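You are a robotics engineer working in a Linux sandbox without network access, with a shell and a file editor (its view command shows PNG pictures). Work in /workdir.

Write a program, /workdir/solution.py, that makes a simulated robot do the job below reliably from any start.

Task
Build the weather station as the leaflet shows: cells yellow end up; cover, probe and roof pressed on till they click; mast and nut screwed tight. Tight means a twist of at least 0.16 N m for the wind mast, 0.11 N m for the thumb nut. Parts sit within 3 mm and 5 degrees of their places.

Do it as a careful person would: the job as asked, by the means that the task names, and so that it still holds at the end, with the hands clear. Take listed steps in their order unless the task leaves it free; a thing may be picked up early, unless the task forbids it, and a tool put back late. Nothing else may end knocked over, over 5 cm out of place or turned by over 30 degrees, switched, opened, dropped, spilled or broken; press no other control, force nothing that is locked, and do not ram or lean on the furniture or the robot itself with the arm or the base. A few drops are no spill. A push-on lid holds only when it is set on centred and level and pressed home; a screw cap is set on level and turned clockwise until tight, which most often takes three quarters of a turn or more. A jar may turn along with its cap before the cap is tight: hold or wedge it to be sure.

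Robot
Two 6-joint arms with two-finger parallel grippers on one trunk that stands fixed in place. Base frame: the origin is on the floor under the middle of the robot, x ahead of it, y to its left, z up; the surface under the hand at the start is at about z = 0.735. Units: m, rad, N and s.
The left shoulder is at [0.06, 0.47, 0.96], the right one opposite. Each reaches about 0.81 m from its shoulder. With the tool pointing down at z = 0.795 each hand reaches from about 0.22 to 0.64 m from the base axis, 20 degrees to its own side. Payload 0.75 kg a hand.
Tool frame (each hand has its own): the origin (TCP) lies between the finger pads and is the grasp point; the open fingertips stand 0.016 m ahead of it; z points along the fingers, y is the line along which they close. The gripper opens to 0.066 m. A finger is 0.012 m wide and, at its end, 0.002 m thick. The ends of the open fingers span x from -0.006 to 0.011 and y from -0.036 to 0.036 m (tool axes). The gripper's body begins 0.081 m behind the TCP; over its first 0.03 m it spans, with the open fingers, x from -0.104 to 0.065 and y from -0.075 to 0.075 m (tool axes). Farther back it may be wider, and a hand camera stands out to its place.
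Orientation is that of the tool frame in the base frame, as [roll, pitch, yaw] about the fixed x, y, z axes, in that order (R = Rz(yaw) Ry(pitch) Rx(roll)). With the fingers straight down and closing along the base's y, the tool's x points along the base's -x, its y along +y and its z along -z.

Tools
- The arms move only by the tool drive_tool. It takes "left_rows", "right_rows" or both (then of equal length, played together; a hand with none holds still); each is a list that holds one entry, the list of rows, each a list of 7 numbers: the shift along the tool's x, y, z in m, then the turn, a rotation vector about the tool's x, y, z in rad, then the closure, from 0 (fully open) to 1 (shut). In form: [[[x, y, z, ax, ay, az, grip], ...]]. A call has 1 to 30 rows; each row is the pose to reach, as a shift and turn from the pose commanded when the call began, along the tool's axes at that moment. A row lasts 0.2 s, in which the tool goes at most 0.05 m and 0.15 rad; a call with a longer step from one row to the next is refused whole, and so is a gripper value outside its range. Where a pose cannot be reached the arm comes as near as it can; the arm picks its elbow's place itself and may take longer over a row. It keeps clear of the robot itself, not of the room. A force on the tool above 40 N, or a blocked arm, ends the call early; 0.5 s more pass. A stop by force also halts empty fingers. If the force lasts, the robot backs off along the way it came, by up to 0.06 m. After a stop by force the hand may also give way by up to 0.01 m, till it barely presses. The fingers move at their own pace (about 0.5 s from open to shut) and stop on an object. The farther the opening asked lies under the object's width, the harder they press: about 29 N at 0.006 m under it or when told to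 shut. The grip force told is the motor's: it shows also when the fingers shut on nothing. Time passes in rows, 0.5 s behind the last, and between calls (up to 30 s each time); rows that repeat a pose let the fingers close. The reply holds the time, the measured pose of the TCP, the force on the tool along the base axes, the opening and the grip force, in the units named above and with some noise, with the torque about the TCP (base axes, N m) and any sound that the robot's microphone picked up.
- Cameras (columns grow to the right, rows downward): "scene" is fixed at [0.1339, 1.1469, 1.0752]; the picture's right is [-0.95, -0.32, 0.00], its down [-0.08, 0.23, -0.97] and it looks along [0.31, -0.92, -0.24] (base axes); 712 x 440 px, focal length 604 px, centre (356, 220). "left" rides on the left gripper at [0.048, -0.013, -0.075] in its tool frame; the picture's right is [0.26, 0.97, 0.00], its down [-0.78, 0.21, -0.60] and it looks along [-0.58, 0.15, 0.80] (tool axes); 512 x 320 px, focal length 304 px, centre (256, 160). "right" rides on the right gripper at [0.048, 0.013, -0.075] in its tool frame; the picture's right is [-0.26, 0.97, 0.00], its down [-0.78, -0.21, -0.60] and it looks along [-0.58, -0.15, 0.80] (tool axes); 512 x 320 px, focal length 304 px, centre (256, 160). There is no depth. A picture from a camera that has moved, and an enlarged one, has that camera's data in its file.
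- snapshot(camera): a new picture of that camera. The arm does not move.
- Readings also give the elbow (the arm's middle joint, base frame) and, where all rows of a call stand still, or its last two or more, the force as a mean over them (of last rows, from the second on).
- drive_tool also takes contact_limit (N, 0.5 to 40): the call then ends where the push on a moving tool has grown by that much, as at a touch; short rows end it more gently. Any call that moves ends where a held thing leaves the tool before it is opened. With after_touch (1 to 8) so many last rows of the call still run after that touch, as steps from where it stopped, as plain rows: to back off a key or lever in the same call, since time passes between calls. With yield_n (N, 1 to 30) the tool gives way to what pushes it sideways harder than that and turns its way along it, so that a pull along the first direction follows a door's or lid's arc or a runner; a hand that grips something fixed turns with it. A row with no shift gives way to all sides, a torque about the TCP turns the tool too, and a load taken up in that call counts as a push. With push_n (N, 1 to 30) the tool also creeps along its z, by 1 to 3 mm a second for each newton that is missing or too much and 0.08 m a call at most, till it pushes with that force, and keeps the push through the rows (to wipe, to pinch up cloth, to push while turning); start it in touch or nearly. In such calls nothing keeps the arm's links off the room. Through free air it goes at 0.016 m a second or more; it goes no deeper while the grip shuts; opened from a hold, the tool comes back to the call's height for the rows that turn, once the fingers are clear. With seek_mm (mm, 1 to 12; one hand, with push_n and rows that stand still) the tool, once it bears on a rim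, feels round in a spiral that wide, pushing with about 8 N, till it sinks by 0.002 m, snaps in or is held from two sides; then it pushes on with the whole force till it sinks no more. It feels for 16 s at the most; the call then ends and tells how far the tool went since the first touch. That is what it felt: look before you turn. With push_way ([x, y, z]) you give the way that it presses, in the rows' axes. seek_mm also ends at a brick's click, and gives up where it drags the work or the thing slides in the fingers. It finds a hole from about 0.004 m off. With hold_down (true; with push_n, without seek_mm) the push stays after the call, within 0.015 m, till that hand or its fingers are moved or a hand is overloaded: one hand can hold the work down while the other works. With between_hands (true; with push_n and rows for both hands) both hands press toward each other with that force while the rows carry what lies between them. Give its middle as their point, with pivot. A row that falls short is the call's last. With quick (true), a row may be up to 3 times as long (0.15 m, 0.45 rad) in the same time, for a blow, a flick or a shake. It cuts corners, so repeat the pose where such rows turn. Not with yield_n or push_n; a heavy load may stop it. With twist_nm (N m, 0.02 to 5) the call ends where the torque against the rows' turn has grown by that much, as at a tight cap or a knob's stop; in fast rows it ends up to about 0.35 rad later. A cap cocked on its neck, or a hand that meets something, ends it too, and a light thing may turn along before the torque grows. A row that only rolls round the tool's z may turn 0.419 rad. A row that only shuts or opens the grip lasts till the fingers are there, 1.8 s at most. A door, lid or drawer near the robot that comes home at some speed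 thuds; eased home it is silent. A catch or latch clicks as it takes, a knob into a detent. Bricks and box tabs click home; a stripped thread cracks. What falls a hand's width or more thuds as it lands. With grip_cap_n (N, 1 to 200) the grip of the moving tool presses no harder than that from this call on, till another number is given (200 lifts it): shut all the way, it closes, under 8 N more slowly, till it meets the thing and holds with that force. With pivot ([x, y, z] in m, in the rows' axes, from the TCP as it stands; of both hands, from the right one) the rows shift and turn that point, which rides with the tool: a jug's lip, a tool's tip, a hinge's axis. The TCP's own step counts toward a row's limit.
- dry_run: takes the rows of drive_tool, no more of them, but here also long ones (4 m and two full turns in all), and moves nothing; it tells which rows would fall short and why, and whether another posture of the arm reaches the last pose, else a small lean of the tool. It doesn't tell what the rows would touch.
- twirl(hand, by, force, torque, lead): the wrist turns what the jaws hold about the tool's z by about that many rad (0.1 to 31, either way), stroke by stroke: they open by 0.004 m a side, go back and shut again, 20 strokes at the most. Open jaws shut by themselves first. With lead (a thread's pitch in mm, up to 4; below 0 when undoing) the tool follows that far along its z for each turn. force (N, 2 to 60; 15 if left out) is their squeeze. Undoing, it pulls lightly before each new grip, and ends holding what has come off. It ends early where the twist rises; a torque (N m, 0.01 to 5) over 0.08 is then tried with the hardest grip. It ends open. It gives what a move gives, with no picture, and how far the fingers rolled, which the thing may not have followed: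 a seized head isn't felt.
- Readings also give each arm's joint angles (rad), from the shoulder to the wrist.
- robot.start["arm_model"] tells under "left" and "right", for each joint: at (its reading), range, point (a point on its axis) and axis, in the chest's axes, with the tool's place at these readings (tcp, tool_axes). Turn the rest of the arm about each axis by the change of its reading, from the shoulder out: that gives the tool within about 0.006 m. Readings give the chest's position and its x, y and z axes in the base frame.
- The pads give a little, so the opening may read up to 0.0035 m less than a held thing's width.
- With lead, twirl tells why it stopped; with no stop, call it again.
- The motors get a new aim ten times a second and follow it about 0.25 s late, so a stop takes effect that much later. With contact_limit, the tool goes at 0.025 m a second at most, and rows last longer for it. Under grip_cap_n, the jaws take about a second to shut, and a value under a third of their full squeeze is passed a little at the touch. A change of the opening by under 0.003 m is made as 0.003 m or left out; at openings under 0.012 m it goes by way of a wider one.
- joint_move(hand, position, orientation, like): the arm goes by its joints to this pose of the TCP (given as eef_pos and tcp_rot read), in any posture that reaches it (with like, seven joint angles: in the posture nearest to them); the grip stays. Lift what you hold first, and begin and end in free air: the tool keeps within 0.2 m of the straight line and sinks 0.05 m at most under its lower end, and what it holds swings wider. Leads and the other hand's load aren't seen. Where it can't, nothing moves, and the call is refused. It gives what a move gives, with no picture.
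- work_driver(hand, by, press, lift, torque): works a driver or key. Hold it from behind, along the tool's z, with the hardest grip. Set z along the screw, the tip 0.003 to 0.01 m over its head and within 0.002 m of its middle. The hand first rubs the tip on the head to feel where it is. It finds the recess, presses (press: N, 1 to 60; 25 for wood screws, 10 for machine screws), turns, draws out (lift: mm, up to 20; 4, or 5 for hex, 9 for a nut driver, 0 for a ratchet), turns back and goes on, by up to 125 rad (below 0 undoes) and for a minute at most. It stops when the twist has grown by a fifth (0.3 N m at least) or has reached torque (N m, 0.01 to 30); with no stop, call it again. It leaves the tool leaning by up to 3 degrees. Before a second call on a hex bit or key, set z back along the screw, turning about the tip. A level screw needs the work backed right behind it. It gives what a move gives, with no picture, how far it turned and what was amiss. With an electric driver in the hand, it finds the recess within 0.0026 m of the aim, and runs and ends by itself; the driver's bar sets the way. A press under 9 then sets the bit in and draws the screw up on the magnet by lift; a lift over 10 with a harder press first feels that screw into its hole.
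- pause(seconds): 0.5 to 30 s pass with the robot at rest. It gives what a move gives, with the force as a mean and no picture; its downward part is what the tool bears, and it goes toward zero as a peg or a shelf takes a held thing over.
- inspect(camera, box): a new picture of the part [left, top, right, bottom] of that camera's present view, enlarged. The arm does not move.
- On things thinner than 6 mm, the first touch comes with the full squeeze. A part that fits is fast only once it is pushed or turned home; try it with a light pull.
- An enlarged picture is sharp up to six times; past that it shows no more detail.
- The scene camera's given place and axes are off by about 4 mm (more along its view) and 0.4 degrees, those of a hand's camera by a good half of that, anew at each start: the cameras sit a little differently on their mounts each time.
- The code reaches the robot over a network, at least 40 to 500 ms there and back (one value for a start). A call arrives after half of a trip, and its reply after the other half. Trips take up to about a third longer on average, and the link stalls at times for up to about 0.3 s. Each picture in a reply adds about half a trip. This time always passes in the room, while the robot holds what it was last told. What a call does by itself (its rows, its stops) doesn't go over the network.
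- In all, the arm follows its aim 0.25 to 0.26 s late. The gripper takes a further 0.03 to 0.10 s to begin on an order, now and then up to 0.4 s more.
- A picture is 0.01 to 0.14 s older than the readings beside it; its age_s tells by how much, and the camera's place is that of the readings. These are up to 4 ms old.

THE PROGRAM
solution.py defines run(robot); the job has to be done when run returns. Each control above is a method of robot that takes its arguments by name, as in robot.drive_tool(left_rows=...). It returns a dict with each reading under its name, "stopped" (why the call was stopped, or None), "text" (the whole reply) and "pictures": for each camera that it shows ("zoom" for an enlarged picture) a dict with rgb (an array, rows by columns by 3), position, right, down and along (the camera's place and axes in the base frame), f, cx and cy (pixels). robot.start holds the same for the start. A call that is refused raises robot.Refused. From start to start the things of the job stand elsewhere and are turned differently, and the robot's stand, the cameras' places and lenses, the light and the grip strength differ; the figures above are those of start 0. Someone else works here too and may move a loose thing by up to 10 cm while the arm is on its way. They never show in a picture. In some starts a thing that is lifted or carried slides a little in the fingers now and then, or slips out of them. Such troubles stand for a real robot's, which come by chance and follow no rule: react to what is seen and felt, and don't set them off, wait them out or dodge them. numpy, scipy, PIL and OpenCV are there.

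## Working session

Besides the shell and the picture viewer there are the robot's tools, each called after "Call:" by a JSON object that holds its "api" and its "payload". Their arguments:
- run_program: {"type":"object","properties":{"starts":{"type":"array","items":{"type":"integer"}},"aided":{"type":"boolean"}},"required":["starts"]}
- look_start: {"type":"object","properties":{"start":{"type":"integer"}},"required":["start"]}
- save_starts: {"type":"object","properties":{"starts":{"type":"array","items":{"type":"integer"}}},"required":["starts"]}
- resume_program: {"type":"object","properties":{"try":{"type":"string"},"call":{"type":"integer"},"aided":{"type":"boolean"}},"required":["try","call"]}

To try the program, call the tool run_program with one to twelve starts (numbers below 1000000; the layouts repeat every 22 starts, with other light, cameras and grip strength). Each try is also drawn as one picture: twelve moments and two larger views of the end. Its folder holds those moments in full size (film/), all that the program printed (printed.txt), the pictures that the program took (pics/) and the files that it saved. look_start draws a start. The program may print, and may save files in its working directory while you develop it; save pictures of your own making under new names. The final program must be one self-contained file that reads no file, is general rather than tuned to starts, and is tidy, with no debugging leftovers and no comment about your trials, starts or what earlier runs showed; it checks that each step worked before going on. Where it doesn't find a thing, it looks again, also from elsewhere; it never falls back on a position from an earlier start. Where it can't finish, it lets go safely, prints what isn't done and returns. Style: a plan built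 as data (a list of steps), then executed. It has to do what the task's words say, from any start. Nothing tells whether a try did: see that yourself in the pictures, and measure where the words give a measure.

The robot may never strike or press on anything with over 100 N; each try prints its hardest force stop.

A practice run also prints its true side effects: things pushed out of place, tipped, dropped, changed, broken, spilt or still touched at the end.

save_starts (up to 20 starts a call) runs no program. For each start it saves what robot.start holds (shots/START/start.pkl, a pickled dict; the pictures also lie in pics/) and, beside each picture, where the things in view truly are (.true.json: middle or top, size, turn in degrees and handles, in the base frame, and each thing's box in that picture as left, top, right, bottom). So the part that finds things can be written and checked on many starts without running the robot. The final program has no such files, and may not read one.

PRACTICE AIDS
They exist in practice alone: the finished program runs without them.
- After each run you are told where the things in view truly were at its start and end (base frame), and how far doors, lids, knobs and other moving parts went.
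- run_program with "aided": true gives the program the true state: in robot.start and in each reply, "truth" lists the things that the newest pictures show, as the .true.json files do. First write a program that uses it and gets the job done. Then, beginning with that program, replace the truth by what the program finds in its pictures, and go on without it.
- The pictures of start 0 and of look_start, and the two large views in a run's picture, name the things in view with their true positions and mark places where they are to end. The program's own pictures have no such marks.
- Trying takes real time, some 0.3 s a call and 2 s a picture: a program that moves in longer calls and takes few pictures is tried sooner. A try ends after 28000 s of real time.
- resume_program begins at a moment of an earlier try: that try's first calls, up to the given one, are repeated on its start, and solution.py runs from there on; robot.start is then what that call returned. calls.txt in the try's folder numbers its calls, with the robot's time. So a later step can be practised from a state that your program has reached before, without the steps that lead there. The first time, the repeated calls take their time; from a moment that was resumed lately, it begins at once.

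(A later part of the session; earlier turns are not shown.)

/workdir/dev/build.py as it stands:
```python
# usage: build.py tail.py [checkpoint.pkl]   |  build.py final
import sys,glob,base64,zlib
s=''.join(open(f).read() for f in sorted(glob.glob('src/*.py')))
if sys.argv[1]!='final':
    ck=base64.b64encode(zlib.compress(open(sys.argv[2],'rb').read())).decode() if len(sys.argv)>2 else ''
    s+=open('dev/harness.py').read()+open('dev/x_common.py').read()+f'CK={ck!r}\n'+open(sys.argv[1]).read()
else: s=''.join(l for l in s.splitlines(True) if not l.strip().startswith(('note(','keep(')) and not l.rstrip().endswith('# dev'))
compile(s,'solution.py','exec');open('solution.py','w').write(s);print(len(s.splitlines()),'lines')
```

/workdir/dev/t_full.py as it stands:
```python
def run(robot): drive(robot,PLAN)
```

```bash
cd /workdir && python3 dev/build.py dev/t_full.py; for s in 0 1 2 66 67 75; do echo "== $s"; python3 - $s <<'E'
import sys,re
out=[];g=[]
for l in open(f'runs/045_start{sys.argv[1]}/log.txt'):
    if l.startswith('wind'): out.append([l.split('[')[0][5:].strip()]);k='nut' if 'nut' in l else 'mast'
    m=re.match(r'\s+STROKE (\d+) (FIRM)? a=(-?\d+) (-?[\d.]+)',l)
    if m: out[-1].append(f'({m[4]})')
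    if 'YAW' in l:
        d=eval(l[l.index('{'):l.index('}')+1]);y=f"{d[k][0]:.0f}" if k in d else '?'
        if k=='nut' and 'mast' in d: y+=f"/{d['mast'][0]:.0f}"
        out[-1].append(y)
    if 'gripforce' in l:g.append(float(l.split()[1]))
    if l.startswith(('IDLE','ROLL')): out.append([l.strip().replace("'",'')[:200]])
print('grip',sum(g)/len(g))
for o in out: print('  ',o[0],' '.join(o[1:][-12:]))
E
done
```

```text
2620 lines
== 0
grip 28.96206896551724
   mast left 20.00 75.00 -75.00 -62 (0.00) 149 (0.05) -1 (-0.03) -148 (0.04) 62 (0.20) -6 (0.19)
   mast collar left 51.00 18.00 -18.00 -18 (0.17) -18 (0.22) -18 (0.14) -18 (0.15) -18 (0.23) -18 (0.23)
   IDLE 1 [0.03 0.   0.   0.05 0.01] 
   IDLE -1 [-0.06 -0.04 -0.01 -0.03 -0.05] 
   IDLE -1 [-0.05 -0.04 -0.05 -0.04 -0.04] 
   IDLE 1 [-0.02  0.06  0.01  0.03  0.01] 
   ROLL mast ccw [-0.13 -0.25 -0.21 -0.25 -0.2  -0.19 -0.22 -0.15 -0.17 -0.11 -0.17 -0.18 -0.12 -0.17] {mast: (-27.0, 0.856), nut: (40.0, 0.752)} {mast: (-27.0, 0.856), nut: (40.0, 0.752)} 
   ROLL mast ccw [-0.2  -0.22 -0.25 -0.21 -0.22 -0.18 -0.19 -0.15 -0.16 -0.13 -0.15 -0.14 -0.17 -0.2 ] {mast: (-27.0, 0.856), nut: (40.0, 0.752)} {mast: (-27.0, 0.856), nut: (40.0, 0.752)} 
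   ROLL mast cw [0.18 0.19 0.21 0.22 0.25 0.24 0.21 0.16 0.17 0.17 0.15 0.14 0.18 0.18] {mast: (-27.0, 0.856), nut: (40.0, 0.752)} {mast: (-27.0, 0.856), nut: (40.0, 0.752)} 
   ROLL mast cw [0.2  0.18 0.22 0.24 0.18 0.17 0.19 0.13 0.14 0.15 0.13 0.15 0.23 0.17] {mast: (-27.0, 0.856), nut: (40.0, 0.752)} {mast: (-27.0, 0.856), nut: (40.0, 0.752)} 
   ROLL mast cw [0.18 0.21 0.2  0.22 0.22 0.23 0.25 0.18 0.16 0.12 0.21 0.13 0.16 0.16] {mast: (-27.0, 0.856), nut: (40.0, 0.752)} {mast: (-27.0, 0.856), nut: (40.0, 0.752)} 
   ROLL mast ccw [-0.19 -0.22 -0.25 -0.23 -0.25 -0.21 -0.21 -0.19 -0.12 -0.14 -0.17 -0.16 -0.2  -0.19] {mast: (-27.0, 0.856), nut: (40.0, 0.752)} {mast: (-27.0, 0.856), nut: (40.0, 0.752)} 
== 1
grip 25.186956521739127
   mast left 35.00 63.00 -63.00 69 (0.00) -57 (0.03) 178 (0.00) 51 (0.04) -74 (0.25) -106 (0.24)
   mast collar left 51.00 24.00 -24.00 -107 -107 -107 -107 (0.23) -112 (0.31)
   IDLE 1 [0.05 0.09 0.04 0.03 0.05] 
   IDLE -1 [-0.04 -0.05  0.04 -0.06 -0.02] 
   IDLE -1 [-0.07 -0.06 -0.06 -0.06 -0.02] 
   IDLE 1 [ 0.08 -0.04  0.07 -0.03  0.  ] 
   ROLL mast ccw [-0.23 -0.22 -0.27 -0.27 -0.27 -0.27 -0.23 -0.25 -0.15 -0.17 -0.18 -0.17 -0.23 -0.16] {mast: (-120.0, 0.856), nut: (-176.0, 0.743)} {mast: (-120.0, 0.856), nut: (-176.0, 0.743)} 
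   ROLL mast ccw [-0.23 -0.26 -0.24 -0.29 -0.28 -0.24 -0.23 -0.2  -0.21 -0.17 -0.18 -0.22 -0.2  -0.25] {mast: (-120.0, 0.856), nut: (-176.0, 0.743)} {mast: (-120.0, 0.856), nut: (-176.0, 0.743)} 
   ROLL mast cw [0.14 0.25 0.23 0.3  0.29 0.27 0.24 0.21 0.1  0.11 0.09 0.22 0.12 0.24] {mast: (-120.0, 0.856), nut: (-176.0, 0.743)} {mast: (-120.0, 0.856), nut: (-176.0, 0.743)} 
   ROLL mast cw [0.15 0.26 0.28 0.31 0.31 0.28 0.25 0.26 0.21 0.1  0.18 0.2  0.18 0.23] {mast: (-120.0, 0.856), nut: (-176.0, 0.743)} {mast: (-120.0, 0.856), nut: (-176.0, 0.743)} 
   ROLL mast cw [0.17 0.19 0.27 0.33 0.29 0.29 0.28 0.21 0.23 0.23 0.21 0.16 0.24 0.21] {mast: (-120.0, 0.856), nut: (-176.0, 0.743)} {mast: (-120.0, 0.856), nut: (-176.0, 0.743)} 
   ROLL mast ccw [-0.11 -0.29 -0.2  -0.32 -0.29 -0.15 -0.24 -0.14 -0.2  -0.14 -0.17 -0.22 -0.25 -0.25] {mast: (-120.0, 0.856), nut: (-176.0, 0.743)} {mast: (-120.0, 0.856), nut: (-176.0, 0.743)} 
== 2
grip 25.962962962962962
   mast left 28.00 63.00 -63.00 52 (0.02) -73 (0.19) -121 (0.12) -121 (-0.02) -121 (0.09) -121 (0.09)
   mast collar left 51.00 12.00 -12.00 -122 -122 -122 -122 (0.27) -130 (0.15) -131 (0.23)
   IDLE 1 [ 0.    0.03  0.02  0.02 -0.03] 
   IDLE -1 [ 0.01  0.01 -0.02  0.03  0.04] 
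   IDLE -1 [ 0.02  0.01  0.   -0.02  0.  ] 
   IDLE 1 [0.01 0.   0.   0.04 0.04] 
   ROLL mast ccw [-0.13 -0.1  -0.17 -0.08 -0.11 -0.15 -0.27 -0.28 -0.27 -0.29 -0.27 -0.25 -0.18 -0.2 ] {mast: (-132.0, 0.856), nut: (70.0, 0.752)} {mast: (-132.0, 0.856), nut: (70.0, 0.752)} 
   ROLL mast ccw [-0.18 -0.22 -0.15 -0.1  -0.19 -0.13 -0.2  -0.25 -0.27 -0.24 -0.23 -0.22 -0.21 -0.23] {mast: (-132.0, 0.856), nut: (70.0, 0.752)} {mast: (-132.0, 0.856), nut: (70.0, 0.752)} 
   ROLL mast cw [0.19 0.15 0.19 0.13 0.14 0.1  0.11 0.21 0.23 0.23 0.24 0.26 0.18 0.23] {mast: (-132.0, 0.856), nut: (70.0, 0.752)} {mast: (-132.0, 0.856), nut: (70.0, 0.752)} 
   ROLL mast cw [0.15 0.13 0.14 0.12 0.13 0.1  0.21 0.15 0.18 0.24 0.22 0.19 0.23 0.17] {mast: (-132.0, 0.856), nut: (70.0, 0.752)} {mast: (-132.0, 0.856), nut: (70.0, 0.752)} 
   ROLL mast cw [0.15 0.16 0.16 0.12 0.09 0.14 0.17 0.16 0.2  0.23 0.21 0.24 0.17 0.12] {mast: (-132.0, 0.856), nut: (70.0, 0.752)} {mast: (-132.0, 0.856), nut: (70.0, 0.752)} 
   ROLL mast ccw [-0.24 -0.18 -0.12 -0.14 -0.17 -0.19 -0.27 -0.23 -0.3  -0.24 -0.16 -0.29 -0.17 -0.11] {mast: (-132.0, 0.856), nut: (70.0, 0.752)} {mast: (-132.0, 0.856), nut: (70.0, 0.752)} 
== 66
grip 32.99090909090909
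   mast left 20.00 78.00 -78.00 -143 (0.02) 61 (0.09) -94 (0.12) -107 (0.09) -107 (0.15) -107 (0.12)
   mast collar left 51.00 18.00 -18.00 -107 -107 -107 -107 (0.11) -116 (0.30) -116 (0.36)
   nut left 28.00 66.00 -66.00 49/-116 (0.05) -83/-116 (0.03) 147/-116 (0.05) 15/-116 (0.04) -115/-116 (0.21) 113/-116 (0.29)
   nut left 20.00 60.00 -60.00 103/-116 103/-116 103/-116 103/-116 (0.34) 103/-116 (0.34)
   IDLE 1 [0.03 0.03 0.03 0.   0.02] 
   IDLE -1 [-0.01 -0.05 -0.02 -0.02  0.01] 
   IDLE -1 [-0.03  0.   -0.01 -0.03 -0.04] 
   IDLE 1 [0.02 0.02 0.03 0.04 0.02] 
   ROLL nut ccw [-0.16 -0.27 -0.3  -0.24 -0.23 -0.24 -0.21 -0.19 -0.2  -0.15 -0.11 -0.16 -0.11 -0.11] {mast: (-117.0, 0.856), nut: (102.0, 0.941)} {mast: (-117.0, 0.856), nut: (125.0, 0.942)} 
   ROLL nut ccw [-0.01 -0.05 -0.03 -0.03 -0.03 -0.05 -0.05 -0.07 -0.04 -0.01 -0.04 -0.07 -0.1  -0.07] {mast: (-117.0, 0.856), nut: (125.0, 0.942)} {mast: (-117.0, 0.856), nut: (147.0, 0.942)} 
   ROLL nut cw [0.02 0.06 0.01 0.02 0.01 0.04 0.03 0.08 0.05 0.05 0.09 0.1  0.1  0.13] {mast: (-117.0, 0.856), nut: (146.0, 0.942)} {mast: (-117.0, 0.856), nut: (122.0, 0.942)} 
   ROLL nut cw [0.15 0.11 0.16 0.2  0.22 0.21 0.23 0.24 0.22 0.26 0.24 0.23 0.26 0.36] {mast: (-117.0, 0.856), nut: (122.0, 0.942)} {mast: (-117.0, 0.856), nut: (102.0, 0.941)} 
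   ROLL nut cw [0.06 0.13 0.23 0.32 0.36 0.42 0.51 0.6  0.58 0.53 0.52 0.5  0.49 0.44] {mast: (-117.0, 0.856), nut: (102.0, 0.941)} {mast: (-117.0, 0.856), nut: (101.0, 0.941)} 
   ROLL nut ccw [-0.22 -0.21 -0.22 -0.19 -0.19 -0.2  -0.22 -0.17 -0.16 -0.14 -0.13 -0.14 -0.09 -0.09] {mast: (-117.0, 0.856), nut: (102.0, 0.941)} {mast: (-117.0, 0.856), nut: (126.0, 0.942)} 
== 67
grip 25.04
   mast left 35.00 63.00 -63.00 159 (-0.18) 33 (-0.03) -93 (0.03) 140 (0.05) 15 (0.24) -14 (0.15)
   mast collar left 51.00 24.00 -24.00 -14 -14 -14 -14 (0.30) -21 (0.23)
   nut left 44.00 60.00 -60.00 (0.02) -25/-21 (0.03) -144/-21 (0.01) 96/-21 (0.03) -24/-21 (0.00) -142/-21 (0.22) 122/-21
   nut left 35.00 60.00 -60.00 115/-28 115/-28 115/-28 115/-28 (0.21) 115/-28 (0.15)
   IDLE 1 [ 0.    0.   -0.01  0.01  0.03] 
   IDLE -1 [-0.03 -0.02  0.01 -0.01  0.  ] 
   IDLE -1 [ 0.01 -0.02  0.   -0.03 -0.05] 
   IDLE 1 [0.06 0.03 0.03 0.02 0.  ] 
   ROLL nut ccw [-0.13 -0.17 -0.11 -0.1  -0.16 -0.24 -0.21 -0.18 -0.25 -0.22 -0.21 -0.19 -0.22 -0.16] {mast: (-32.0, 0.856), nut: (111.0, 0.941)} {mast: (-32.0, 0.856), nut: (125.0, 0.942)} 
   ROLL nut ccw [-0.16 -0.17 -0.09 -0.11 -0.08 -0.08 -0.06 -0.08 -0.08 -0.04 -0.01 -0.05  0.01 -0.02] {mast: (-32.0, 0.856), nut: (125.0, 0.942)} {mast: (-32.0, 0.856), nut: (148.0, 0.942)} 
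   ROLL nut cw [0.06 0.01 0.03 0.03 0.03 0.05 0.06 0.11 0.14 0.08 0.15 0.19 0.16 0.17] {mast: (-32.0, 0.856), nut: (148.0, 0.942)} {mast: (-32.0, 0.856), nut: (124.0, 0.942)} 
   ROLL nut cw [0.16 0.18 0.18 0.18 0.22 0.17 0.16 0.13 0.05 0.11 0.13 0.21 0.22 0.22] {mast: (-32.0, 0.856), nut: (124.0, 0.942)} {mast: (-32.0, 0.856), nut: (115.0, 0.942)} 
   ROLL nut cw [0.23 0.26 0.23 0.29 0.31 0.32 0.26 0.26 0.23 0.22 0.19 0.16 0.15 0.07] {mast: (-32.0, 0.856), nut: (115.0, 0.942)} {mast: (-32.0, 0.856), nut: (111.0, 0.942)} 
   ROLL nut ccw [-0.1  -0.17 -0.05 -0.09 -0.14 -0.21 -0.24 -0.24 -0.23 -0.22 -0.21 -0.22 -0.22 -0.18] {mast: (-32.0, 0.856), nut: (111.0, 0.941)} {mast: (-32.0, 0.856), nut: (124.0, 0.942)} 
== 75
grip 30.0468085106383
   mast left 35.00 60.00 -60.00 -11 (0.21) -108 (0.09) -116 (0.11) -116 (0.12) -116 (0.10) -116 (0.12)
   mast collar left 51.00 21.00 -24.00 -116 -116 -116 -116 (0.43) -117 (0.48)
   nut left 44.00 60.00 -60.00 150/-117 (0.03) 31/-117 (0.02) -89/-117 (0.03) 152/-117 (0.01) 32/-117 (0.38) -52/-117 (0.40)
   IDLE 1 [ 0.04  0.07  0.03  0.03 -0.05] 
   IDLE -1 [-0.03 -0.05 -0.04 -0.02  0.03] 
   IDLE -1 [-0.04 -0.06 -0.06 -0.05 -0.02] 
   IDLE 1 [ 0.08  0.04  0.03  0.   -0.01] 
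   ROLL nut ccw [-0.21 -0.27 -0.17 -0.18 -0.22 -0.21 -0.17 -0.16 -0.17 -0.17 -0.15 -0.09 -0.07 -0.09] {mast: (-118.0, 0.856), nut: (-53.0, 0.941)} {mast: (-118.0, 0.856), nut: (-31.0, 0.942)} 
   ROLL nut ccw [-0.06 -0.05 -0.05 -0.09 -0.04  0.   -0.09 -0.02 -0.09  0.02 -0.02 -0.01  0.02 -0.05] {mast: (-118.0, 0.856), nut: (-32.0, 0.942)} {mast: (-118.0, 0.856), nut: (-11.0, 0.942)} 
   ROLL nut cw [0.08 0.07 0.04 0.04 0.04 0.1  0.03 0.04 0.06 0.07 0.11 0.15 0.18 0.18] {mast: (-118.0, 0.856), nut: (-12.0, 0.942)} {mast: (-118.0, 0.856), nut: (-35.0, 0.942)} 
   ROLL nut cw [0.22 0.18 0.18 0.2  0.22 0.28 0.26 0.2  0.27 0.29 0.28 0.25 0.46 0.53] {mast: (-118.0, 0.856), nut: (-35.0, 0.942)} {mast: (-118.0, 0.856), nut: (-54.0, 0.941)} 
   ROLL nut cw [0.21 0.25 0.29 0.28 0.17 0.1  0.26 0.31 0.42 0.49 0.5  0.62 0.54 0.58] {mast: (-118.0, 0.856), nut: (-53.0, 0.941)} {mast: (-118.0, 0.856), nut: (-54.0, 0.941)} 
   ROLL nut ccw [-0.21 -0.28 -0.26 -0.26 -0.23 -0.23 -0.25 -0.23 -0.18 -0.16 -0.12 -0.12 -0.12 -0.09] {mast: (-118.0, 0.856), nut: (-53.0, 0.941)} {mast: (-118.0, 0.856), nut: (-30.0, 0.942)} 
```

```bash
cd /workdir; ls; wc -l src/*.py; diff -r src dev/src_044 && echo same
```

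```text
dev
pics
runs
shots
solution.py
src
start0
t1.py
t2.py
   176 src/a_base.py
   174 src/b_shapes.py
   266 src/c_fit.py
   133 src/d_calib.py
   320 src/e_search.py
   271 src/f_arm.py
   102 src/g_room.py
   248 src/h_grasp.py
   217 src/i_bench.py
    48 src/j_plan.py
   559 src/k_build.py
  2514 total
same
```

```bash
cd /workdir; grep -vE "swoop|  low|trials" runs/044_start75/log.txt | cut -c1-220 | grep -n -i -B3 -A6 "not where" | head -150
```

```text
107-== checkpoint 651 done louvre real=2133 cpu=123 sim=1464
108-#### step 6 louvre
109-examine louvre (0.23873873873873874, 53) 0.18 [-3.7 -1.7  0.8]mm [-0.5 -0.2  1.2]deg [296.3 198.  742.8] 0.01
110:TROUBLE louvre the louvre is not where it was
111-base [0.19, 0.84]
112-stock 10 {} []
113-== checkpoint 740 stock real=2275 cpu=138 sim=1612
114-examine louvre (0.18468468468468469, 41) 0.14 [-4.2 -1.1  1.1]mm [-0.1  0.1  3.5]deg [295.9 198.5 742.9] 0.00
115:TROUBLE louvre the louvre is not where it was
116-base [0.2, 0.82]
117-stock 10 {} []
118-== checkpoint 830 stock real=2430 cpu=156 sim=1777
119-examine louvre (0.19907407407407407, 43) 0.15 [-4.5 -0.3  0.2]mm [-0.1  0.   9.9]deg [295.3 199.2 742.4] 0.00
120:TROUBLE louvre the louvre is not where it was
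121-base [0.18, 0.81]
122-stock 10 {} []
123-== checkpoint 920 stock real=2588 cpu=172 sim=1942
124-examine louvre (0.19444444444444445, 42) 0.15 [-4.6 -0.7  0.3]mm [0.1 0.5 0.8]deg [295.6 198.9 742.6] 0.01
125:TROUBLE louvre the louvre is not where it was
126-base [0.19, 0.82]
127-stock 10 {} []
128-== checkpoint 1011 stock real=2741 cpu=189 sim=2110
129-examine louvre (0.9954954954954955, 221) 0.82 [-0.  -0.  -0.6]mm [ 0.2  0.2 -1.6]deg [299.9 199.8 741.6] 0.06
130-hold left 10.00 Style(tilt=0.17453292519943295, roll=0, span=52, low=2, azimuth=None, along=None, endwise=False) 0.26 direct
131-pre (1.0, 97) 0.85 [ 0.4 -0.6 -0.2]mm [ 0. -0. -0.]deg
```

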